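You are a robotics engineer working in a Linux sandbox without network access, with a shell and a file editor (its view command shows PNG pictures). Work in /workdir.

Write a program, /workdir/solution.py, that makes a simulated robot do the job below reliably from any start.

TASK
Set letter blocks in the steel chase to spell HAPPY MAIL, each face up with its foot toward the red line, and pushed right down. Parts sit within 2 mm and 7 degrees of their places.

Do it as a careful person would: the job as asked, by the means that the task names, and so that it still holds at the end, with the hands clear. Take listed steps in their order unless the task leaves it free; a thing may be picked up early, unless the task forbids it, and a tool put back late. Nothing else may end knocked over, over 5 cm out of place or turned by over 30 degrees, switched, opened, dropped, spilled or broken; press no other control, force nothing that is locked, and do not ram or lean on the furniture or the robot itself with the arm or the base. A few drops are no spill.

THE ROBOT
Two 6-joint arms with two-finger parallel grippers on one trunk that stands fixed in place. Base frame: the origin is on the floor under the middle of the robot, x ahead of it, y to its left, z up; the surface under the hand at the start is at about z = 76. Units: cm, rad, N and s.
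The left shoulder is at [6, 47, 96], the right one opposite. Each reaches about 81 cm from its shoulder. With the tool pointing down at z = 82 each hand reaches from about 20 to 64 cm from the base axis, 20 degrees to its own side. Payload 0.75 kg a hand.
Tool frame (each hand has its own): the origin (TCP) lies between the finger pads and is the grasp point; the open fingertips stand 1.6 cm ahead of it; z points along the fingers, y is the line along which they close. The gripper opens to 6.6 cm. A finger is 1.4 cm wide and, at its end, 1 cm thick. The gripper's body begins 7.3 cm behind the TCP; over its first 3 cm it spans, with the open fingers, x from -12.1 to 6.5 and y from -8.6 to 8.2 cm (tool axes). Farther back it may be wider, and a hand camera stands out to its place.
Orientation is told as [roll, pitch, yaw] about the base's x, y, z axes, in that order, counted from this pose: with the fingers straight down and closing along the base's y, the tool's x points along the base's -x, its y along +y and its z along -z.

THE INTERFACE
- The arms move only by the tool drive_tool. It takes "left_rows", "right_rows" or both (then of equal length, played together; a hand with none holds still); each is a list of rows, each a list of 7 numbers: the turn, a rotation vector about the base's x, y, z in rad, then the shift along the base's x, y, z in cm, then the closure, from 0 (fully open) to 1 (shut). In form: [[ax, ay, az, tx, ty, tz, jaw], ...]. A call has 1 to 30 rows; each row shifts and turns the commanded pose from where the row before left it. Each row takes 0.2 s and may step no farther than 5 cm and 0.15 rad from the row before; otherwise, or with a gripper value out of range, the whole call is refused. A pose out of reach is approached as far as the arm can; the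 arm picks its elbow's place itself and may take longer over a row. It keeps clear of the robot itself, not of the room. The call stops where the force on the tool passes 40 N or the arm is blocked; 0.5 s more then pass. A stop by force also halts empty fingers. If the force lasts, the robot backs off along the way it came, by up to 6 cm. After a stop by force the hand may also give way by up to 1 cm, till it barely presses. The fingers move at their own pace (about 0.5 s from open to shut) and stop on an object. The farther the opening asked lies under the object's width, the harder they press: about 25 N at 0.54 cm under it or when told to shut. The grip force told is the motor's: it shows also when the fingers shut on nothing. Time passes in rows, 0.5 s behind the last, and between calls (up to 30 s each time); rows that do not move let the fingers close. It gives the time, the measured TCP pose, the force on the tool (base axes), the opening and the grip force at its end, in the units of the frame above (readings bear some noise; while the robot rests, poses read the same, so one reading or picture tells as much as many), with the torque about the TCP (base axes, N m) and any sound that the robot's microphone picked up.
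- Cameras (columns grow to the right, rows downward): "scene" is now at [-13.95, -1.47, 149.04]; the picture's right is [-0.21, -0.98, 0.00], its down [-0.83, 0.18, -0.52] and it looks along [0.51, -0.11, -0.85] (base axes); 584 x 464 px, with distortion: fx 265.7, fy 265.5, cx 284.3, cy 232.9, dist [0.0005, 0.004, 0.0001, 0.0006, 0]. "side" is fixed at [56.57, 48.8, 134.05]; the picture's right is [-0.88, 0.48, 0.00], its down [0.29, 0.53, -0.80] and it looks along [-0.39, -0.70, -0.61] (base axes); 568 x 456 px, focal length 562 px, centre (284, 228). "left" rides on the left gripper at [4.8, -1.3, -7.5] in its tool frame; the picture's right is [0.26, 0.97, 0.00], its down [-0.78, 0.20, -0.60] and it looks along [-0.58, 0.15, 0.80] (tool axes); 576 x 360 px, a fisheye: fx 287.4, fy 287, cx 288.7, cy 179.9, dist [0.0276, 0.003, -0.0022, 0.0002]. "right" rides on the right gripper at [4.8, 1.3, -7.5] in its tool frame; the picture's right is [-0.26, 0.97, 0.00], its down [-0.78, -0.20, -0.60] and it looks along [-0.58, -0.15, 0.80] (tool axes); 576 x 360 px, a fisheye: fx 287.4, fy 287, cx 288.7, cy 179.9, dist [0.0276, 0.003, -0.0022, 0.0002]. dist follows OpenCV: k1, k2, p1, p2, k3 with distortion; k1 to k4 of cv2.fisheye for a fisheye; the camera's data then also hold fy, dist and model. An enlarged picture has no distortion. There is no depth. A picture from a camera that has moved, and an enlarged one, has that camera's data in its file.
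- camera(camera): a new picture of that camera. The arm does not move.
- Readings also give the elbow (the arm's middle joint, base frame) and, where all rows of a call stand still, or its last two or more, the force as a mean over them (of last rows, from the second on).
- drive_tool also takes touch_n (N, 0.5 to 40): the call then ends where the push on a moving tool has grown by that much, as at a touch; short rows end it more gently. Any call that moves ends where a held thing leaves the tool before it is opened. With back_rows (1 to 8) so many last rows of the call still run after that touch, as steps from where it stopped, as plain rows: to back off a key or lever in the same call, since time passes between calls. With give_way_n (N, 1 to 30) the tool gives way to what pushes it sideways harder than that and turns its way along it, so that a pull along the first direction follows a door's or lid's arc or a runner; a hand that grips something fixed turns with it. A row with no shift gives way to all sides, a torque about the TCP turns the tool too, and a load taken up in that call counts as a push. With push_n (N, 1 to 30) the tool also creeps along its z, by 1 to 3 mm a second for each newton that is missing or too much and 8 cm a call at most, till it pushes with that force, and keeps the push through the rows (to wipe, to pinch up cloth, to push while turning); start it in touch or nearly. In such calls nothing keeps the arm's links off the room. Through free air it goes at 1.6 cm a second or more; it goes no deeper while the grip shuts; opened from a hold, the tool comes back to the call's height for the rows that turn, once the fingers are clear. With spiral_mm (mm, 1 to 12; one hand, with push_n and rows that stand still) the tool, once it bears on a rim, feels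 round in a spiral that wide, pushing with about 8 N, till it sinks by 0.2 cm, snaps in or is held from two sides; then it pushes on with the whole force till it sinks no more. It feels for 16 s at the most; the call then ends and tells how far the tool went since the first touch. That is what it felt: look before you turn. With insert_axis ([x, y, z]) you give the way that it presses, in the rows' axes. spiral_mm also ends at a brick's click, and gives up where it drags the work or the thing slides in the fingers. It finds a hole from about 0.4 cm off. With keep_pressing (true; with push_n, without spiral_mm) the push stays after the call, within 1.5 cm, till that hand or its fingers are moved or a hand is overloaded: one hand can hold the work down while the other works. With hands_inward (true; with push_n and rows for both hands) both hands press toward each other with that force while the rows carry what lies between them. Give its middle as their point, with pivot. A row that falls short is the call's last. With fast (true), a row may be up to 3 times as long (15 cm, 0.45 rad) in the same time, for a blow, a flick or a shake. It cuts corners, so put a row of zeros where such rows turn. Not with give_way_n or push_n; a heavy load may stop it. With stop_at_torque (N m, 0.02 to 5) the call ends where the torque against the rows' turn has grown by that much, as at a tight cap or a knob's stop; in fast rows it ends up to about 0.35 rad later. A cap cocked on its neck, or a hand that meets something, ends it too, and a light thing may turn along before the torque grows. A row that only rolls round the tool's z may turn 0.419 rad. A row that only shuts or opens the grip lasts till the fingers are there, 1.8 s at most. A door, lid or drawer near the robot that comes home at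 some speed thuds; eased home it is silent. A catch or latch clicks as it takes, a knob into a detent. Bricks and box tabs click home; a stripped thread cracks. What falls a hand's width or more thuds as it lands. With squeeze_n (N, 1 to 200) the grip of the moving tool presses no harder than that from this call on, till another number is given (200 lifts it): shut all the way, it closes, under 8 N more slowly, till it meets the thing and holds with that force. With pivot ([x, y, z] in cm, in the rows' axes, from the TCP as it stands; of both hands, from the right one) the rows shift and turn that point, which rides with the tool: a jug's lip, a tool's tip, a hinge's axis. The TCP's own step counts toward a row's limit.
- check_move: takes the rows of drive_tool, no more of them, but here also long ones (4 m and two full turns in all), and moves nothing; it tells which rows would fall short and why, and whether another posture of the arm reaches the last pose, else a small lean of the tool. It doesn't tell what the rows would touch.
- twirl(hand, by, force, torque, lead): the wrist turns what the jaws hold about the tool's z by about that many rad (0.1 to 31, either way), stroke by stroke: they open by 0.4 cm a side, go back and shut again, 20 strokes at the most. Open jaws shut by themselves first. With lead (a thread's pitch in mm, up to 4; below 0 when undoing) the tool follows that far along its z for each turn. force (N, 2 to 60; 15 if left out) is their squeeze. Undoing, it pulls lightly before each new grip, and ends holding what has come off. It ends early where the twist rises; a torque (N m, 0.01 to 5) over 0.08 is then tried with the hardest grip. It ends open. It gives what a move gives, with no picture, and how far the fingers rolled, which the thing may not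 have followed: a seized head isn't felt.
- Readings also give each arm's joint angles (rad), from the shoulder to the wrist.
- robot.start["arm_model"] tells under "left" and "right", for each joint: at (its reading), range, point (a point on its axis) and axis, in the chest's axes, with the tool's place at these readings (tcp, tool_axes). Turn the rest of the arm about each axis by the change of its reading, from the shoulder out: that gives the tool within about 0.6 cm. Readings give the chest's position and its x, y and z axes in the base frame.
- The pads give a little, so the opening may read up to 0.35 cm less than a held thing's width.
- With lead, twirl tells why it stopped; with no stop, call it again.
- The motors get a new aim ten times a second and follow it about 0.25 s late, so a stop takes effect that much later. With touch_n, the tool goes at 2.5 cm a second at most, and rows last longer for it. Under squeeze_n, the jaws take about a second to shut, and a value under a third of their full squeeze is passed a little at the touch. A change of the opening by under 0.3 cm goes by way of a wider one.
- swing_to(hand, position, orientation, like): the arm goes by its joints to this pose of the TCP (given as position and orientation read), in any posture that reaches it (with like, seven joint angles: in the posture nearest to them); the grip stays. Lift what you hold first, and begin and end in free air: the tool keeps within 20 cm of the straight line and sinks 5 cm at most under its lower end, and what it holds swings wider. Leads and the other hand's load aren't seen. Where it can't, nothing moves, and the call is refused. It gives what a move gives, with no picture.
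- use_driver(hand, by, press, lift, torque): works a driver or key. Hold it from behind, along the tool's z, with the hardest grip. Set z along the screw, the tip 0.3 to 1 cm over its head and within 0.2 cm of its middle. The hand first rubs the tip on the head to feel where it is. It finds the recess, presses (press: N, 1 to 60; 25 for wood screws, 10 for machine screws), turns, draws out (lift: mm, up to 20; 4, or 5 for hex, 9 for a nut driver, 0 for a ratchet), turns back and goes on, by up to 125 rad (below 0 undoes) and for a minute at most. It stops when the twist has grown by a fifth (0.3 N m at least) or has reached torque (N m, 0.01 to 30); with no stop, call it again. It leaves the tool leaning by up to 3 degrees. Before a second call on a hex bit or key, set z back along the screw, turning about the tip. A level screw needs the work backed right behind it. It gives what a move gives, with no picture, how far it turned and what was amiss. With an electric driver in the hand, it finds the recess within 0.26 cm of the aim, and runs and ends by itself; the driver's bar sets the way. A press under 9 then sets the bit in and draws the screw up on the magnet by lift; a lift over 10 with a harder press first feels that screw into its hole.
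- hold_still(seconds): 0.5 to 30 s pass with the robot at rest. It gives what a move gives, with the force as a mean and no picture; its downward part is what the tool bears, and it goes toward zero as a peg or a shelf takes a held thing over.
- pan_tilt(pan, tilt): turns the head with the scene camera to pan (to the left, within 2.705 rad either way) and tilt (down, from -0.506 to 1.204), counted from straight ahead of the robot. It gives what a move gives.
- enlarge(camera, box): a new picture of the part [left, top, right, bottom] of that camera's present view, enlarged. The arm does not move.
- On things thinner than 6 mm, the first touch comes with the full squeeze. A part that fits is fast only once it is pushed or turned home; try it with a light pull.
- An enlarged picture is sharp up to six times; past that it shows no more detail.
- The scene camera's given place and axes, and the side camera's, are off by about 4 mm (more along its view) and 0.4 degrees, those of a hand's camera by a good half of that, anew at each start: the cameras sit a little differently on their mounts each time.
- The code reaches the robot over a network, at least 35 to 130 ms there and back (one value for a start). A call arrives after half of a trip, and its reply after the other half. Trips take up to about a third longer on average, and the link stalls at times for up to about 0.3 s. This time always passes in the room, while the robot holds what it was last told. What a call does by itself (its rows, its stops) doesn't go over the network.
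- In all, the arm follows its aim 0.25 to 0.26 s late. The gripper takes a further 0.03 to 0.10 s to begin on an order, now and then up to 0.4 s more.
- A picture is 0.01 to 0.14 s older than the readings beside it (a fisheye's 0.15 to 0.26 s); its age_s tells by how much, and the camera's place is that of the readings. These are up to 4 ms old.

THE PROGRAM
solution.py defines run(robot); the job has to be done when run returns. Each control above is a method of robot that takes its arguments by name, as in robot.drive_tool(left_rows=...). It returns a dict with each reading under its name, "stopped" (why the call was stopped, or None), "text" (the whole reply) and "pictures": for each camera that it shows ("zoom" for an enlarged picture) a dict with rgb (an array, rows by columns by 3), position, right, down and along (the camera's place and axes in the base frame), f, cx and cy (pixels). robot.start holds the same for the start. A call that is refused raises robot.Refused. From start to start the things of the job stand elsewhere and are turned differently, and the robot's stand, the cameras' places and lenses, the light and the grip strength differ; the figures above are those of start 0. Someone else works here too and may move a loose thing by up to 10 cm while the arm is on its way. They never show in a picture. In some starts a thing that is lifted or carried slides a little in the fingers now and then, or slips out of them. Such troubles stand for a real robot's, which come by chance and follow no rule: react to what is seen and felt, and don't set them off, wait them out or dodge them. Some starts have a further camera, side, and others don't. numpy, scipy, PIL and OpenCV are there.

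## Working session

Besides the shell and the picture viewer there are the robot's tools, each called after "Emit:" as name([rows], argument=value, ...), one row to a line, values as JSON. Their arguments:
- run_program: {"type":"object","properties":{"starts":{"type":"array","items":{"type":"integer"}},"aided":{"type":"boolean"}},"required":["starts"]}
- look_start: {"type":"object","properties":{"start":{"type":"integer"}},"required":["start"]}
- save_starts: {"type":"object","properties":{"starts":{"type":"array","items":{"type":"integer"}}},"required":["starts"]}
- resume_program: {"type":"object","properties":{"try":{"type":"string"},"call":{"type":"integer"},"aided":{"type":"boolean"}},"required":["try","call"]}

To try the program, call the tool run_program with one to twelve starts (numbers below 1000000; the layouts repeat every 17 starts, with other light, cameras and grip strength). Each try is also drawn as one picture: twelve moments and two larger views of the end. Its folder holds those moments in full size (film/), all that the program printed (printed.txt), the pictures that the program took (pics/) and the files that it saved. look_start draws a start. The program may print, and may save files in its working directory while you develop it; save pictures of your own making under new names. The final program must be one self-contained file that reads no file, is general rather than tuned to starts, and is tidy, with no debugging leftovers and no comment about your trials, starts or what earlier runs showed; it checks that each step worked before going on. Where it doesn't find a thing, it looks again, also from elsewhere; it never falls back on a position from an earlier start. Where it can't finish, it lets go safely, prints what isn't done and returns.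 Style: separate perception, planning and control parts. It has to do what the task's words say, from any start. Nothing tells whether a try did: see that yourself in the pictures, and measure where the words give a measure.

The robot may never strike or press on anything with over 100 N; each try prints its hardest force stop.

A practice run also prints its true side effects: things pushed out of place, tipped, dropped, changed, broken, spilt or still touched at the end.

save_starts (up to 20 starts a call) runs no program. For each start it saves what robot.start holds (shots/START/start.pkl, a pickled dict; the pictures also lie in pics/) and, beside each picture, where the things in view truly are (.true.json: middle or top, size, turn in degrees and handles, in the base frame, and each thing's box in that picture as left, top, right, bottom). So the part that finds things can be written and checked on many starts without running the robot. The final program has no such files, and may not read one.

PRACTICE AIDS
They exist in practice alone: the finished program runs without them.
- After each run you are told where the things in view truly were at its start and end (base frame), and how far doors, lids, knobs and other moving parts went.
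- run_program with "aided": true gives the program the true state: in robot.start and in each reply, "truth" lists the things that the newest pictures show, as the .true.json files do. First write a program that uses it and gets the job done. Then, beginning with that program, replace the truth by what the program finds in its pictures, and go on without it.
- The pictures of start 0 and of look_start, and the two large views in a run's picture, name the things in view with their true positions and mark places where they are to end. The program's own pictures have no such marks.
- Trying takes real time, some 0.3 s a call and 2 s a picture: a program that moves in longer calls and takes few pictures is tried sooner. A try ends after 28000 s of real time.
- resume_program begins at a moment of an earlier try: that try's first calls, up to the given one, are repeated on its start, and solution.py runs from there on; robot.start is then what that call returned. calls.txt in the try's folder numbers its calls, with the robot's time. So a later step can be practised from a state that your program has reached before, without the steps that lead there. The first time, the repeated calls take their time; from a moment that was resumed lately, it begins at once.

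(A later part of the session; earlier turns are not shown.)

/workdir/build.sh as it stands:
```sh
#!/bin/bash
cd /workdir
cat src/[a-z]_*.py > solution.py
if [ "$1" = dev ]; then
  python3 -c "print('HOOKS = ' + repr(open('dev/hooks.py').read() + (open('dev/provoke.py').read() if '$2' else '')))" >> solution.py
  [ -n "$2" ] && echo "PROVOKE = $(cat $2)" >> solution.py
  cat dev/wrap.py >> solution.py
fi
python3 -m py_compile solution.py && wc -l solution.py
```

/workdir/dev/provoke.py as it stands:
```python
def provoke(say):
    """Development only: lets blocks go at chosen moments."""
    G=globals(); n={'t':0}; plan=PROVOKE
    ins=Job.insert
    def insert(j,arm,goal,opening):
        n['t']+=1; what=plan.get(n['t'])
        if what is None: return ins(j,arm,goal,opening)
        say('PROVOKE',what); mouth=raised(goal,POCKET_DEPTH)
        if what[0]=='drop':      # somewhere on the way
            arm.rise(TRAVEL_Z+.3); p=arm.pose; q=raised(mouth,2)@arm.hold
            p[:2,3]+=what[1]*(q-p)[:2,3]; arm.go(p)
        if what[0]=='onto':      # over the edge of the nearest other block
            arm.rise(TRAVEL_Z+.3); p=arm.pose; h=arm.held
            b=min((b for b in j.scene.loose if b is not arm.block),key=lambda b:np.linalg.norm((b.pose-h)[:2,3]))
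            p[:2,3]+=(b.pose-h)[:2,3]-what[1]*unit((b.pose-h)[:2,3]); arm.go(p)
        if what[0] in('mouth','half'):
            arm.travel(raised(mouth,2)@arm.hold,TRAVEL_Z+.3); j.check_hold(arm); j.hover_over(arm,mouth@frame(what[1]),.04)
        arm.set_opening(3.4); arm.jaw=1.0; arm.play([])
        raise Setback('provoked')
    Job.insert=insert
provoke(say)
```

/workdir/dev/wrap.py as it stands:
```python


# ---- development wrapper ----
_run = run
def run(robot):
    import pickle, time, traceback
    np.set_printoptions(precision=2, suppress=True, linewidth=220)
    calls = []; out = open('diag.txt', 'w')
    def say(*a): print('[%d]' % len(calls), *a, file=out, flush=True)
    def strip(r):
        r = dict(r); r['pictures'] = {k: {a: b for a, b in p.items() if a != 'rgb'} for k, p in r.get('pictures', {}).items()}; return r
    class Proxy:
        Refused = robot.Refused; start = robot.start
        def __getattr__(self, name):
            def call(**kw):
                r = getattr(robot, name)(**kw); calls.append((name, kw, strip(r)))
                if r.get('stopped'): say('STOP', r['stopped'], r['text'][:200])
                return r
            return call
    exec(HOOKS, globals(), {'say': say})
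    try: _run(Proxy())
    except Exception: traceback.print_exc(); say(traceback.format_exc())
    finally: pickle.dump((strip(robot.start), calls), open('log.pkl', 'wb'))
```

```bash
cd /workdir && cat src/f_planning.py src/g_control.py
```

```text
# ======================================================================
# Planning
# ======================================================================

TRAVEL_Z, SWING_Z = TABLE_Z + TRAY_FLOOR + BLOCK_HEIGHT + 4.5, TABLE_Z + 18
LEANS, STEEP_LEANS = np.radians([0, -7, 7, -14, 14, -22, 22]), np.radians([-29, -35])
MOST_LEAN = np.radians(28)
RELAY_COST, FAIR_COST = 3.5, 7.0

FINGERTIP_CORNERS = FINGERTIP + box_corners((-0.7, 0.7), (0, 1.0), [0])
FINGER_PLANES = ConvexHull(np.vstack([FINGER_BLADE, FINGERTIP_CORNERS])).equations
BLOCK_EDGES = np.vstack([np.linspace(a, b, 11) for a, b in itertools.combinations(BLOCK_CORNERS, 2)
                         if (a != b).sum() == 1])


@dataclass
class Grip:
    """A way to hold a block. At an even quarter the fingers lie on its head and its foot."""
    quarter: int
    lean: float
    depth: float = 1.05
    opening: float = 3.0

    @property
    def hold(self):
        """The tool's pose in the block's frame."""
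        aside = 0.4 * np.sin(self.lean)
        tips = frame(turn=self.quarter * np.pi / 2 * Z) @ frame((-aside, 0, abs(aside) - self.depth))
        return tips @ FINGERS_DOWN @ frame(turn=self.lean * Y) @ frame(-FINGERTIP)

    def at(self, pose):
        """The tool's pose for a block that lies so, turned about the fingertips so that they close level."""
        tool = pose @ self.hold
        tips, closing = carry(tool, FINGERTIP), tool[:3, 1]
        return frame(tips, np.cross(closing, unit(closing * [1, 1, 0]))) @ frame(-tips) @ tool


@dataclass
class Transfer:
    """One block taken by one hand to a pocket; with no slot, to the chase's margin; with no goal, aside."""
    cost: float
    side: str
    block: Block
    grip: Grip
    goal: np.ndarray = None
    slot: int = None


def fingertips(tool, opening):
    """The corners of both fingers' ends."""
    return carry(tool, np.vstack([(FINGERTIP_CORNERS + opening / 2 * Y) * [1, side, 1] for side in (-1, 1)]))


def cheapest(transfers, good_enough=0.0):
    """The first transfer that costs less than what is good enough, else the cheapest; None if there is none."""
    best = None
    for transfer in filter(None, transfers):
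        if transfer.cost < (best.cost if best else np.inf):
            best = transfer
            if best.cost < good_enough:
                break
    return best


@dataclass
class Planner:
    """Chooses blocks, hands, grips and places to look from. Bumps are points where the fingers were held up."""
    scene: Scene
    eyes: dict
    bumps: list

    def strain(self, side, pose):
        """What it costs a hand to be at a pose; infinite out of reach."""
        chain = self.eyes[side].chain
        if chain.stretch(pose) > 0.99:
            return np.inf
        reading = self.eyes[side].reading_for(pose, rounds=1)
        q, stretch = chain.solve(reading), chain.stretch(reading)
        if stretch > 0.965 or (q < chain.limits[:, 0] + 0.15).any() or (q > chain.limits[:, 1] - 0.15).any():
            return np.inf
        return max(0, stretch - 0.9) ** 2 * 400

    def others(self, block):
        """Points on the edges of all the other blocks."""
        return np.reshape([carry(b.pose, BLOCK_EDGES) for b in self.scene.blocks if b is not block], (-1, 3))

    def crowding(self, tool, opening, obstacles):
        """What it costs that the fingers come near the obstacles or the floor."""
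        local = carry(inverse(tool), obstacles)
        local[:, 1] = np.abs(local[:, 1]) - opening / 2
        beside = (local @ FINGER_PLANES[:, :3].T + FINGER_PLANES[:, 3]).max(1).min(initial=np.inf)
        tips = fingertips(tool, opening)
        below = (tips[:, 2] - self.scene.floor(tips)).min()
        return 70 * max(0, 0.28 - beside, 0.2 - below) ** 2

    def grips(self, block, quarters, leans):
        """The ways to take a block up with the hand at one of these leans, as transfers with no goal."""
        obstacles = np.vstack([self.others(block), carry(block.pose, BLOCK_EDGES), *self.bumps])

        def awkwardness(grip):
            unusual = abs(grip.opening - Grip.opening) + 2 * (Grip.depth - grip.depth)
            return unusual + self.crowding(grip.at(block.pose), grip.opening, obstacles)

        for quarter, lean in itertools.product(quarters, leans):
            square = block.pose @ Grip(quarter, 0).hold
            slant, own_lean = square[2, 1], lean - lean_of(square)
            if abs(slant) < 0.65 and -0.6 < own_lean < 1.15:
                grip = min((Grip(quarter, own_lean, depth, opening)
                            for depth in (Grip.depth, 0.7) for opening in (Grip.opening, 2.6, 3.6)), key=awkwardness)
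                cost = 3 * lean ** 2 + 9 * own_lean ** 2 + 20 * slant ** 2 + awkwardness(grip)
                for side in self.eyes:
                    yield Transfer(cost + self.strain(side, raised(grip.at(block.pose), 1.5)), side, block, grip)

    def lead_to(self, grips, goal, slot=None):
        """The cheapest of the grips that also reaches the goal, or None."""
        transfers = []
        for t in grips:
            tool = goal @ t.grip.hold
            if t.cost < np.inf and abs(t.grip.lean) < MOST_LEAN:
                others = self.others(t.block)
                cost = t.cost + self.strain(t.side, raised(tool, 1.5))
                cost += max(self.crowding(tool, opening, others) for opening in (2 * BLOCK_HALF, t.grip.opening))
                view_blocked = slot is not None and slot + np.sign(t.grip.hold[0, 0]) in self.scene.placed
                transfers.append(replace(t, cost=cost + 2 * view_blocked, goal=goal, slot=slot))
        return cheapest(transfers)

    def free(self, pose, half, block):
        """Whether no other loose block lies that near to a pose."""
        return not any(within(pose, half, b.pose[:3, 3]) for b in self.scene.loose if b is not block)

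    def direct(self, block, slot):
        return self.lead_to(self.grips(block, (0, 2), LEANS), self.scene.chase @ seat(slot), slot)

    def relay(self, block, slot):
        """A transfer to the chase's margin, from where the block can go on to the slot; its cost is that of both."""
        grips = list(self.grips(block, range(4), LEANS))
        rest = replace(self, scene=replace(self.scene, loose=[b for b in self.scene.loose if b is not block]))
        transfers = []
        for place, quarter in itertools.product(range(len(TEXT)), range(4)):
            goal = self.scene.chase @ stand(place, quarter)
            first = self.lead_to(grips, goal) if self.free(goal, (2.6, 2.6), block) else None
            second = first and rest.direct(Block(block.letter, goal), slot)
            if second:
                transfers.append(replace(first, cost=first.cost + second.cost + RELAY_COST))
        return cheapest(transfers)

    def aside(self, block):
        return cheapest(self.grips(block, range(4), [*LEANS, *STEEP_LEANS]))

    def fill(self, slot):
        """The next transfer toward filling a slot, or None; twin letters are shared out between their slots."""
        slots = [slot] + [s for s in self.scene.empty_slots if TEXT[s] == TEXT[slot] and s != slot]
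        blocks = [b for b in self.scene.loose if b.letter == TEXT[slot] and not self.askew(b)]
        if not blocks:
            return None
        options = {(block, s): self.direct(block, s) for block in blocks for s in slots}
        block = min(itertools.permutations(blocks), key=lambda order: sum(
            options[pair].cost if options[pair] else 10 for pair in zip(order, slots)))[0]
        if not self.free(self.scene.chase @ seat(slot), (2.2, 3.4), block):
            return None
        return cheapest((way(block, slot) for way in (self.direct, self.relay)), RELAY_COST)

    def on_chase(self, block):
        return within(self.scene.chase, CHASE_HALF, block.pose[:3, 3])

    def askew(self, block):
        """Whether a block has to be set aside before it can go to a pocket."""
        if block.letter == BLANK:
            return bool(self.scene.lost_letters)
        return not block.upright or (self.on_chase(block) and not block.foot_known)

    def next_transfer(self):
        """First what lies askew, then the slots from left to right, last what is in the way; None if nothing."""
        useful = itertools.chain(map(self.aside, filter(self.askew, self.scene.loose)),
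                                 map(self.fill, self.scene.empty_slots))
        return cheapest(useful, FAIR_COST) or cheapest(map(self.aside, filter(self.on_chase, self.scene.loose)))

    def clearing(self, side, block, hold):
        """A pose for a held block on a free spot of the tray, as upright as the hand can set it, best foot forward."""
        scene, others = self.scene, self.others(block)
        tipped = frame(turn=(np.clip(lean_of(hold), -MOST_LEAN, MOST_LEAN) - lean_of(hold)) * hold[:3, 1])
        tipped[:3, 3] = -carry(tipped, BLOCK_CENTRE) * [1, 1, 0] - carry(tipped, BLOCK_CORNERS)[:, 2].min() * Z
        spots = [carry(block.pose, BLOCK_CENTRE)]
        if scene.tray is not None:
            spots = carry(scene.tray, box_corners(*[np.linspace(3.5 - h, h - 3.5, int(h)) for h in TRAY_HALF], [0]))
        goals = [frame((*spot[:2], scene.floor(spot)), (heading(scene.chase) + eighth * np.pi / 4) * Z) @ tipped
                 for spot in spots for eighth in range(8)]

        def cost(goal):
            nearest = np.linalg.norm((others - carry(goal, BLOCK_CENTRE))[:, :2], axis=1).min(initial=4.0)
            way = step_to(scene.chase, goal)
            return (self.strain(side, raised(goal @ hold, 1.5)) + 2 * (4.0 - nearest) ** 2
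                    + 0.1 * np.linalg.norm(way[:3]) + np.linalg.norm(way[3:]))

        return min(goals, key=cost)

    def ranked(self, poses):
        """The (hand, tool pose) pairs that are within reach, the easiest first, from (cost, hand, pose) items."""
        costs = [(cost + self.strain(side, pose), side, pose) for cost, side, pose in poses]
        return [(side, pose) for cost, side, pose in sorted(costs, key=lambda item: item[0]) if cost < np.inf]

    def wall_lookouts(self, block, walls):
        """Where the block's foot (-1) or its head (1) can be seen from."""
        lookouts = []
        for side, quarter, lean in itertools.product(self.eyes, range(4), LEANS):
            tool = raised(Grip(quarter, lean).hold, 4.0)
            aside = (tool @ inverse(self.eyes[side].mount))[1, 3]
            if np.sign(aside) in walls:
                pose = block.pose @ frame((np.sign(aside) * 7.0 - aside) * Y) @ tool
                lookouts.append((12 * lean ** 2 + 0.5 * (quarter % 2 == 0), side, pose))
        return self.ranked(lookouts)

    def seat_lookouts(self, slot, busy_side):
        """Where a set block and the chase beside it can be seen from, best with the hand that is at work."""
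        goal = self.scene.chase @ seat(slot)
        return self.ranked((12 * lean ** 2 + 2 * (side != busy_side) + 0.1 * quarter, side,
                            raised(goal @ Grip(quarter, lean).hold, 3.0))
                           for side, quarter, lean in itertools.product(self.eyes, (0, 2), LEANS))

    def overviews(self):
        """Where the hands' cameras can see the chase, the tray and the table beside them from, part by part."""
        for along, yaw in itertools.product((0, 12, -12, 24), (0, np.pi / 2, -np.pi / 2)):
            pose = frame((*carry(self.scene.chase, (along, 7, 0))[:2], TRAVEL_Z + 5), yaw * Z) @ FINGERS_DOWN
            yield from self.ranked((0, side, pose) for side in self.eyes)[:1]


# ======================================================================
# Control: one arm
# ======================================================================

class Setback(Exception):
    """A step did not work as meant."""


class Arm:
    """Moves a hand to true poses, making up for the friction and the sag of its joints."""

    # How far a joint's aim has to lie from it while it moves back or forth; the shoulder's lag grows with the reach.
    BACK_LAG = np.array([-2.3, -3.0, -13.5, -3.5, -4.0, -3.0]) / 1000
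    FORTH_LAG = np.array([2.3, -4.0, 2.0, 3.5, 4.0, 3.0]) / 1000
    BACK_LAG_PER_CM = np.array([0, -0.85, 0, 0, 0, 0]) / 1000
    LEAST_MOVE = np.array([0.4, 0.5, 0.8, 1.5, 1.5, 3.0]) / 1000
    LENS_CORNER, LENS_SIZE = np.array([170, 0]), np.array([240, 200])

    def __init__(self, robot, side):
        self.robot, self.side = robot, side
        self.chain = Chain(robot.start, side)
        self.eye = HandEye(self.chain, robot.start, side)
        self.rest = frame((32, 45 * np.sign(self.chain.shoulder[1]), 104)) @ FINGERS_DOWN
        self.trim = np.zeros((2, 6))
        self.jaw, self.block, self.hold = 0.0, None, None
        self.note(robot.start)
        self.guess_aim()

    def note(self, reply):
        self.reading, self.opening = tool_reading(reply, self.side), reply[self.side + "_opening"]
        return reply

    @property
    def pose(self):
        return self.eye.true_pose(self.reading)

    @property
    def held(self):
        """The pose of the block in the fingers."""
        return self.pose @ inverse(self.hold)

    def guess_aim(self):
        """Estimates the commanded pose, which isn't known at the start or after a stop."""
        q = self.chain.solve(self.reading)
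        self.aim, self.aim_known = self.chain.pose(q + self.lag(q, 0)), False

    def check(self, reply):
        if self.note(reply)["stopped"]:
            self.guess_aim()
            raise Setback(f"the {self.side} hand was stopped: {reply['stopped']}")

    def swing(self, reading):
        """Goes through free air to a pose as read, which also makes the aim known."""
        angles = Rotation.from_matrix((reading @ FINGERS_DOWN)[:3, :3]).as_euler("xyz")
        self.check(self.robot.swing_to(hand=self.side, position=reading[:3, 3].tolist(), orientation=angles.tolist(),
                                       like=self.chain.as_told(self.chain.solve(reading)).tolist()))
        self.aim, self.aim_known = reading, True

    def play(self, steps):
        """Plays turn-and-shift steps of any length, and lets the arm come to rest."""
        rows = []
        for step in steps + [np.zeros(6)] * 2:
            parts = int(max(np.linalg.norm(step[:3]) / 0.145, np.linalg.norm(step[3:]) / 4.8)) + 1
            rows += [[*(np.array(step) / parts).tolist(), self.jaw]] * parts
        for first in range(0, len(rows), 30):
            self.check(self.robot.drive_tool(**{self.side + "_rows": rows[first:first + 30]}))

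    def lag(self, q, ways):
        """The lead that joints need to move back (-1) or forth (1), or to stay where they are (0)."""
        back = self.BACK_LAG + self.BACK_LAG_PER_CM * self.chain.reach(q)[1] + self.trim[0]
        forth = self.FORTH_LAG + self.trim[1]
        return (forth + back) / 2 + ways * (forth - back) / 2

    def drive(self, goal, pace=2.5, free=True):
        """Goes straight to a pose as read, about pace cm a row; in free air it learns from what it misses."""
        start, end = self.chain.solve(self.reading), self.chain.solve(goal)
        shift = goal[:3, 3] - self.reading[:3, 3]
        count = int(max(np.linalg.norm(shift) / pace, np.abs(end - start).max() / 0.11)) + 1
        path = [start]
        for share in (1 - np.cos(np.linspace(0, np.pi, count + 1)[1:])) / 2:
            reading = self.chain.pose(start + share * (end - start))
            reading[:3, 3] = self.reading[:3, 3] + share * shift
            path.append(self.chain.solve(reading))
        ways = np.sign(np.diff(path, axis=0)) * (np.ptp(path, axis=0) > self.LEAST_MOVE)
        aims = [self.aim] + [self.chain.pose(q + self.lag(q, way)) for q, way in zip(path[1:], ways)]
        self.aim = aims[-1]
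        self.play([np.r_[turn_of(new @ inverse(old)), (new - old)[:3, 3]] for old, new in zip(aims, aims[1:])])
        if free and self.aim_known and np.linalg.norm((goal - self.reading)[:3, 3]) < 0.45:
            missed = np.clip(end - self.chain.solve(self.reading), -0.006, 0.006)
            self.trim += 0.12 * missed * [ways[-1] < 0, ways[-1] > 0]

    def go(self, pose, pace=2.5, free=True):
        goal = self.eye.reading_for(pose)
        if self.chain.stretch(goal) > 0.992:
            raise Setback(f"a pose is out of the {self.side} hand's reach")
        self.drive(goal, pace, free)

    def settle(self, pose, tolerance, leeway=0.22):
        """Corrects the hand until it is over the pose to within the tolerance, and within the leeway of its height."""
        for slack in np.linspace(1, 2, 8):
            now = self.pose
            off = (pose - now)[:3, 3]
            turned = np.linalg.norm(step_to(now, pose)[3:]) > 0.012 * slack
            if np.linalg.norm(off[:2]) < tolerance * slack and abs(off[2]) < leeway and not turned:
                return
            goal = (pose if turned else now).copy()
            goal[:3, 3] = pose[:3, 3] - np.clip(off[2], -leeway / 2, leeway / 2) * Z
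            self.go(goal)
        if np.linalg.norm((pose - self.pose)[:3, 3]) > 0.6:
            raise Setback(f"something is in the {self.side} hand's way")

    def lower(self, pose):
        """Sinks slowly toward a pose; gives how far above it the hand was held up."""
        self.go(pose, pace=0.35, free=False)
        return (self.pose - pose)[2, 3]

    def touch_down(self, pose):
        """Lowers the held block until it stands; gives how far above the tool's pose that is."""
        for depth in (0.3, 0.6, 0.9):
            if self.lower(raised(pose, -depth)) > 0.3:
                break
        return (self.pose - pose)[2, 3]

    def release(self, opening):
        """Stops pressing and opens the fingers."""
        self.go(self.pose, free=False)
        self.set_opening(opening)
        self.block = None

    def rise(self, height):
        """Goes up until the tool is at least at that height, drawing in where the reach demands it."""
        if self.pose[2, 3] < height - 0.3:
            goal = raised(self.reading, height - self.pose[2, 3])
            while self.chain.stretch(goal) > 0.985:
                goal[:2, 3] += 0.2 * unit((self.chain.shoulder - goal[:3, 3])[:2])
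            self.drive(goal, pace=1.2)

    def travel(self, pose, height):
        """Goes to a pose by a way on which the tool stays at least at that height."""
        self.rise(height)
        self.go(raised(pose, max(0, height - pose[2, 3])))
        if pose[2, 3] < height:
            self.go(pose, pace=1.0)

    def park(self):
        if np.linalg.norm((self.reading - self.rest)[:3, 3]) > 3 or not self.aim_known:
            self.rise(TRAVEL_Z)
            self.rise(SWING_Z)
            try:
                self.swing(self.rest)
            except self.robot.Refused:
                self.drive(self.rest)
                self.swing(self.rest)

    def set_opening(self, opening):
        self.jaw = 1 - opening / FULL_OPENING
        self.play([])

    def holds_block(self):
        return self.jaw == 1 and 1.55 < self.opening < 2.45

    def lens_box(self, subject):
        """The part of the picture to enlarge: that round the fingertips, shifted if need be to take in a pose."""
        corner = self.LENS_CORNER
        if subject is not None:
            wide = View(self.robot.start["pictures"][self.side])
            pixel = wide.project(self.eye.in_camera(subject)[:3, 3])
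            corner = np.clip(corner, pixel + 70 - self.LENS_SIZE, pixel - 70)
            corner = np.clip(corner, 0, wide.rgb.shape[1::-1] - self.LENS_SIZE)
        return [int(value) for value in (*corner, *(corner + self.LENS_SIZE))]

    def picture(self, enlarged, subject=None):
        self.eye.follow(self.reading)
        if enlarged:
            view = View(self.robot.enlarge(camera=self.side, box=self.lens_box(subject))["pictures"]["zoom"])
        else:
            view = View(self.robot.camera(camera=self.side)["pictures"][self.side])
        view.pose = self.pose @ inverse(self.eye.mount)
        return view

    def look(self, enlarged=True, subject=None):
        """What the hand's camera sees, with the fingers marked as hiding."""
        view = self.picture(enlarged, subject)
        for body in FingersShape(max(self.opening, 2 * BLOCK_HALF * self.holds_block())).bodies():
            view.cover(carry(self.eye.mount, body))
        return view
```

```bash
cd /workdir && cat src/h_job.py
```

```text
# ======================================================================
# Control: the job
# ======================================================================

MOST_ROUNDS, MOST_TRANSFERS = 16, 80
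HEAD_POSES = [(0.0, 0.98), (0.0, 0.98), (0.2, 0.9), (-0.2, 1.05)]


class Job:
    def __init__(self, robot):
        self.robot = robot
        self.arms = {side: Arm(robot, side) for side in ("left", "right")}
        self.eyes = {side: arm.eye for side, arm in self.arms.items()}
        self.calibrated, self.busy_side = set(), None
        self.scene, self.bumps, self.overviews = Scene(), [], []
        self.unchecked, self.reseated = list(POCKET_X), Counter()
        self.transfers = self.idle_rounds = 0

    @property
    def planner(self):
        return Planner(self.scene, self.eyes, self.bumps)

    def run(self):
        """Works in rounds, each from a fresh look at the table; gives whether the job is done."""
        for _ in range(MOST_ROUNDS):
            try:
                self.withdraw()
                self.survey()
                if not self.scene.empty_slots and not self.unchecked:
                    return True
                self.work()
            except (Setback, self.robot.Refused) as setback:
                print("Looking again:", setback)
        return False

    def withdraw(self):
        """Frees the hands and takes them out of the head camera's way."""
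        for arm in self.arms.values():
            if arm.block is not None and not arm.holds_block():
                arm.block = None
                arm.set_opening(Grip.opening)
            if not arm.aim_known:
                arm.park()
            if arm.block is not None:
                self.set_aside(arm)
        for arm in self.arms.values():
            arm.park()

    def give_up(self):
        """Leaves with the hands empty and clear, as far as that goes, and tells what isn't done."""
        for _ in range(3):
            try:
                self.withdraw()
                break
            except (Setback, self.robot.Refused) as setback:
                print("The hands are not clear:", setback)
        empty = self.scene.empty_slots
        for label, slots in (("Not set:", empty), ("Not checked:", [s for s in self.unchecked if s not in empty])):
            if slots:
                print(label, ", ".join(f"{TEXT[slot]} in place {slot + 1}" for slot in slots))

    def survey(self):
        """Reads the table anew, with the head turned otherwise where the last looks led to nothing."""
        pan, dip = HEAD_POSES[self.idle_rounds % len(HEAD_POSES)]
        self.idle_rounds += 1
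        self.robot.pan_tilt(pan=pan, tilt=dip)
        wide = View(self.robot.camera(camera="scene")["pictures"]["scene"])
        views = [View(self.robot.enlarge(camera="scene", box=box)["pictures"]["zoom"]) for box in zoom_boxes(wide)]
        scene = read_scene(views, self.scene)
        if scene is None:
            raise Setback("the chase was not found")
        for eye in self.eyes.values():
            eye.loosen(0.1)
        self.scene = scene
        self.overviews = list(self.planner.overviews())

    def work(self):
        while (self.scene.empty_slots or self.unchecked) and self.transfers < MOST_TRANSFERS:
            if not self.scene.empty_slots:
                self.inspect(self.unchecked[-1])
            elif (transfer := self.planner.next_transfer()) is None:
                self.search()
            elif transfer.side not in self.calibrated:
                self.take_up(transfer.side)
            elif transfer.block.letter == BLANK and not transfer.block.foot_known:
                self.find_face(transfer.block)
            elif transfer.goal is not None and not transfer.block.foot_known:
                self.find_foot(transfer.block)
            else:
                self.transfers += 1
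                self.carry_out(transfer)

    # ---- Looking with the hands

    def take_up(self, side):
        """The arm, with the other one out of its way and its errors known."""
        for other, arm in self.arms.items():
            if other != side:
                arm.park()
        if side not in self.calibrated:
            self.calibrate(self.arms[side])
            self.calibrated.add(side)
        self.busy_side = side
        return self.arms[side]

    def look_from(self, side, pose):
        """The arm, with its open hand at the pose."""
        arm = self.take_up(side)
        arm.travel(pose, TRAVEL_Z)
        arm.set_opening(FULL_OPENING)
        return arm

    def calibrate(self, arm):
        """Finds the fingers in the hand's camera, and then the hand from three looks at the chase."""
        toward = np.sign(arm.chain.shoulder[1] - self.scene.chase[1, 3])
        spot = self.scene.chase[:3, 3] + [0, 4 * toward, 0]
        spot[1] = toward * max(toward * spot[1], 0)
        poses = [frame(spot + height * Z, toward * yaw * Z) @ FINGERS_DOWN
                 for height, yaw in ((11, 0), (8, -0.6), (7, -1.2))]
        arm.set_opening(FULL_OPENING)
        view = View(self.robot.start["pictures"][arm.side])
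        for pose in poses + [None]:
            if arm.eye.find_fingers(view, arm.opening):
                break
            if pose is None:
                raise Setback(f"the {arm.side} fingers were not found")
            arm.travel(raised(pose, 4), TRAVEL_Z)
            view = arm.picture(enlarged=False)
        for pose in poses:
            arm.travel(pose, TRAVEL_Z)
            self.find_chase(arm, arm.look(enlarged=pose is poses[-1]))

    def find_chase(self, arm, view):
        """Corrects the hand's pose by the chase in this picture or, failing that, in a wide one."""
        others = [block for block in self.scene.blocks if block is not arm.block]
        if not arm.eye.sight_chase(view, self.scene.chase, others):
            held = [Block(arm.block.letter, arm.held)] if arm.block else []
            if not arm.eye.sight_chase(arm.look(enlarged=False), self.scene.chase, others + held):
                raise Setback("the chase is not where it was")

    def measure(self, arm, block):
        """Measures a loose block in a new picture, and gives that."""
        view = arm.look(subject=block.pose)
        if not arm.eye.sight_block(view, self.scene, block, STANDING_DOUBT):
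            self.scene.forget(block)
            raise Setback(f"{block.letter} is not where it was")
        return view

    def find_foot(self, block):
        """Looks at a side of a block whose letter reads the same upside down."""
        for side, pose in self.planner.wall_lookouts(block, (-1, 1))[:4]:
            arm = self.look_from(side, pose)
            view = self.measure(arm, block)
            if not block.upright:
                return
            as_believed = arm.eye.faces_foot(view, block)
            if as_believed is not None:
                block.pose = block.pose @ frame(turn=np.pi * (not as_believed) * Z)
                block.foot_known = True
                return
        raise Setback(f"the foot of {block.letter} was not seen")

    def find_face(self, blank):
        """Looks at the sides of what may be a toppled block until one shows a letter; gives whether it is one."""
        sightings = 0
        for _ in range(4):
            for lookout in self.planner.wall_lookouts(blank, [-1])[:1]:
                arm = self.look_from(*lookout)
                view = arm.look(subject=blank.pose)
                sightings += arm.eye.sight_blank(view, blank)
                if arm.eye.read_face(view, lying(blank.pose), self.scene.stray_letters):
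                    self.scene.confirm(blank)
                    return True
            blank.pose = blank.pose @ frame(turn=np.pi / 2 * Z)
        face_down = sightings >= 3 and not self.scene.over_pocket(blank)
        if face_down:
            self.scene.confirm(blank)
        else:
            self.scene.forget(blank)
        return face_down

    def search(self):
        """Looks over the table from near by for blocks that the head's camera doesn't show."""
        if not self.scene.lost_letters:
            raise Setback("no block can be taken to its pocket")
        known = len(self.scene.blocks)
        while len(self.scene.blocks) == known:
            if not self.overviews:
                self.scene.phantoms.clear()
                raise Setback("not found: " + ", ".join(self.scene.lost_letters))
            view = self.look_from(*self.overviews.pop(0)).look(enlarged=False)
            self.scene.add_letters([view])
            self.scene.add_blanks([view])

    def inspect(self, slot):
        """Looks at a set block once more, after all its neighbours are in."""
        lookouts = self.planner.seat_lookouts(slot, self.busy_side)
        if not lookouts:
            raise Setback(f"no hand gets over {TEXT[slot]}")
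        arm = self.look_from(*lookouts[0])
        self.find_chase(arm, arm.look())
        self.unchecked.remove(slot)
        self.check_seat(arm, slot)

    def check_seat(self, arm, slot):
        """Counts a set block as loose again unless it is right down in its pocket."""
        block, goal = self.scene.placed[slot], self.scene.chase @ seat(slot)
        block.pose = goal
        if not arm.eye.sight_block(arm.look(), self.scene, block, SEATED_DOUBT):
            del self.scene.placed[slot]
            raise Setback(f"{block.letter} is not in its pocket")
        off, leniency = step_to(goal, block.pose), 1 + 0.2 * self.reseated[slot]
        if max(np.linalg.norm(off[:2]) / 0.3, off[2] / 0.12, np.linalg.norm(off[3:]) / 0.07) > leniency:
            print(f"{block.letter} is not right down")
            self.reseated[slot] += 1
            self.scene.loose.append(self.scene.placed.pop(slot))

    # ---- Moving blocks

    def carry_out(self, transfer):
        arm, block, grip = self.approach(transfer), transfer.block, transfer.grip
        planned = block.pose
        self.measure(arm, block)
        if (np.abs(step_to(planned, block.pose)) > [0.7, 0.7, 0.7, 0.15, 0.15, 0.25]).any():
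            return
        self.unchecked = list(POCKET_X)
        self.pick(arm, block, grip)
        if transfer.goal is None:
            self.set_aside(arm)
            if block.letter == BLANK and self.find_face(block):
                self.turn_up(block)
        elif transfer.slot is None:
            self.stand_on_margin(arm, transfer.goal, grip.opening)
        else:
            self.insert(arm, transfer.goal, grip.opening)
            self.scene.loose.remove(block)
            self.scene.placed[transfer.slot] = block
            self.check_seat(arm, transfer.slot)
        self.idle_rounds = 0

    def approach(self, transfer):
        """The arm, with its open hand over the block."""
        arm = self.take_up(transfer.side)
        arm.travel(raised(transfer.grip.at(transfer.block.pose), 3.2), TRAVEL_Z)
        arm.set_opening(transfer.grip.opening)
        return arm

    def pick(self, arm, block, grip):
        grasp = grip.at(block.pose)
        arm.go(raised(grasp, 1.6), pace=0.8)
        arm.settle(raised(grasp, 1.6), 0.1, leeway=0.35)
        if arm.lower(raised(grasp, 0.1)) < 0.45:
            arm.settle(grasp, 0.15, leeway=0.15)
        if (arm.pose - grasp)[2, 3] > 0.3:
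            self.bumps.extend(fingertips(arm.pose, grip.opening))
            raise Setback(f"the fingers did not get down beside {block.letter}")
        arm.set_opening(0)
        missed = step_to(grasp, arm.pose)[:3] * [1, 0, 1]
        arm.block, arm.hold = block, grip.hold @ frame(missed)
        if not arm.holds_block():
            if block.letter == BLANK:
                self.scene.forget(block)
            raise Setback(f"{block.letter} is not between the fingers")

    def check_hold(self, arm):
        """Measures the held block and the chase in one picture."""
        view, shape = arm.look(), HeldShape(arm.block.letter, self.scene.shown_height(arm.held))
        hold = arm.eye.measure_hold(view, shape, arm.hold) if arm.holds_block() else None
        if hold is None:
            raise Setback(f"{arm.block.letter} is not in the fingers as it was")
        arm.hold = hold
        self.find_chase(arm, view)

    def hover_over(self, arm, pose, tolerance):
        """Brings the held block from above to just over a pose."""
        if abs(lean_of(arm.hold)) > MOST_LEAN + 0.05:
            raise Setback(f"{arm.block.letter} has turned in the fingers")
        arm.go(raised(pose, 0.75) @ arm.hold, pace=0.6)
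        arm.settle(raised(pose, 0.7) @ arm.hold, 0.15)
        self.check_hold(arm)
        arm.settle(raised(pose, 0.5) @ arm.hold, tolerance)

    @staticmethod
    def leave(arm, pose, opening):
        """Lets go of the held block, which stands at the pose, and lifts the fingers clear of it."""
        arm.block.pose = pose
        arm.release(opening)
        arm.go(raised(arm.pose, 2.5), pace=0.6)

    def stand_on_margin(self, arm, goal, opening):
        arm.travel(raised(goal, 2.0) @ arm.hold, TRAVEL_Z + 0.3)
        self.check_hold(arm)
        self.hover_over(arm, goal, 0.08)
        if arm.touch_down(goal @ arm.hold) > 0.5:
            raise Setback(f"something is under {arm.block.letter}")
        self.leave(arm, goal, opening)

    def insert(self, arm, goal, opening):
        """Tries the pocket's mouth lightly, and pushes the block right down once it has entered."""
        mouth, aside = raised(goal, POCKET_DEPTH), np.zeros(3)
        arm.travel(raised(mouth, 2.0) @ arm.hold, TRAVEL_Z + 0.3)
        self.check_hold(arm)
        for _ in range(8):
            self.hover_over(arm, mouth @ frame(aside), 0.04)
            arm.lower(mouth @ frame(aside - 0.55 * Z) @ arm.hold)
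            self.check_hold(arm)
            off = carry(inverse(mouth) @ arm.held, -BLOCK_HEIGHT * Z) + BLOCK_HEIGHT * Z
            if off[2] + 2 * np.abs(off[:2]).max() < -0.1 and tilt(arm.held) < 0.1:
                arm.lower(goal @ frame(off * [0.5, 0.5, 0] - 0.4 * Z) @ arm.hold)
                self.check_hold(arm)
                if (arm.held - goal)[2, 3] < 0.4 and tilt(arm.held) < 0.1:
                    return self.leave(arm, goal, opening)
            aside[:2] = np.clip(aside[:2] - 0.7 * off[:2], -0.13, 0.13)
            arm.go(raised(arm.pose, (mouth - arm.held)[2, 3] + 1.2), pace=0.6)
            self.check_hold(arm)
        raise Setback(f"{arm.block.letter} did not go into its pocket")

    def set_aside(self, arm):
        """Stands the held block on a free spot; one that the hand can't quite turn up falls the last bit."""
        arm.rise(TRAVEL_Z + 0.5)
        if arm.block.letter != BLANK:
            hold = arm.eye.measure_hold(arm.look(), LETTERS[arm.block.letter], arm.hold)
            arm.hold = arm.hold if hold is None else hold
        goal = self.planner.clearing(arm.side, arm.block, arm.hold)
        arm.travel(raised(goal, 1.0) @ arm.hold, TRAVEL_Z + 0.5)
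        arm.settle(raised(goal, 1.0) @ arm.hold, 0.15)
        arm.touch_down(goal @ arm.hold)
        self.leave(arm, standing(goal), Grip.opening)

    def turn_up(self, block):
        """Takes a toppled block from the side of its face and stands it up; one that lies face down is rolled over."""
        block.pose, block.foot_known = lying(block.pose), False
        for looked in (False, True):
            transfer = self.planner.aside(block)
            if transfer is None:
                raise Setback("no hand gets at the toppled block")
            arm = self.approach(transfer)
            if not looked and (face := arm.eye.read_face(arm.look(), block.pose, self.scene.stray_letters)):
                block.letter, block.pose, block.foot_known = face.letter, face.pose, face.foot_known
        self.pick(arm, block, transfer.grip)
        self.set_aside(arm)


def run(robot):
    job = Job(robot)
    if job.run():
        print(f"{TEXT} is set.")
    else:
        job.give_up()
```

```bash
cd /workdir && ./build.sh && grep -nE "open\(|pickle|HOOKS|PROVOKE|truth|diag" solution.py; md5sum solution.py; cp solution.py keep/solution_023.py
```

```text
1819 solution.py
20:FINGERS_DOWN = np.diag([-1.0, 1.0, -1.0, 1.0])
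612:    return lever @ np.diag(np.r_[np.broadcast_to(shift, 3), np.broadcast_to(turn, 3)] ** 2) @ lever.T
923:        self.spread = np.diag(np.r_[[0.035] * 6, [3e-4] * 2, [0.9, 0.9, 0.5], np.sqrt(np.diag(self.REST))] ** 2)
a65f7b0d15dfdd0410d5abedaae16f58  solution.py
```

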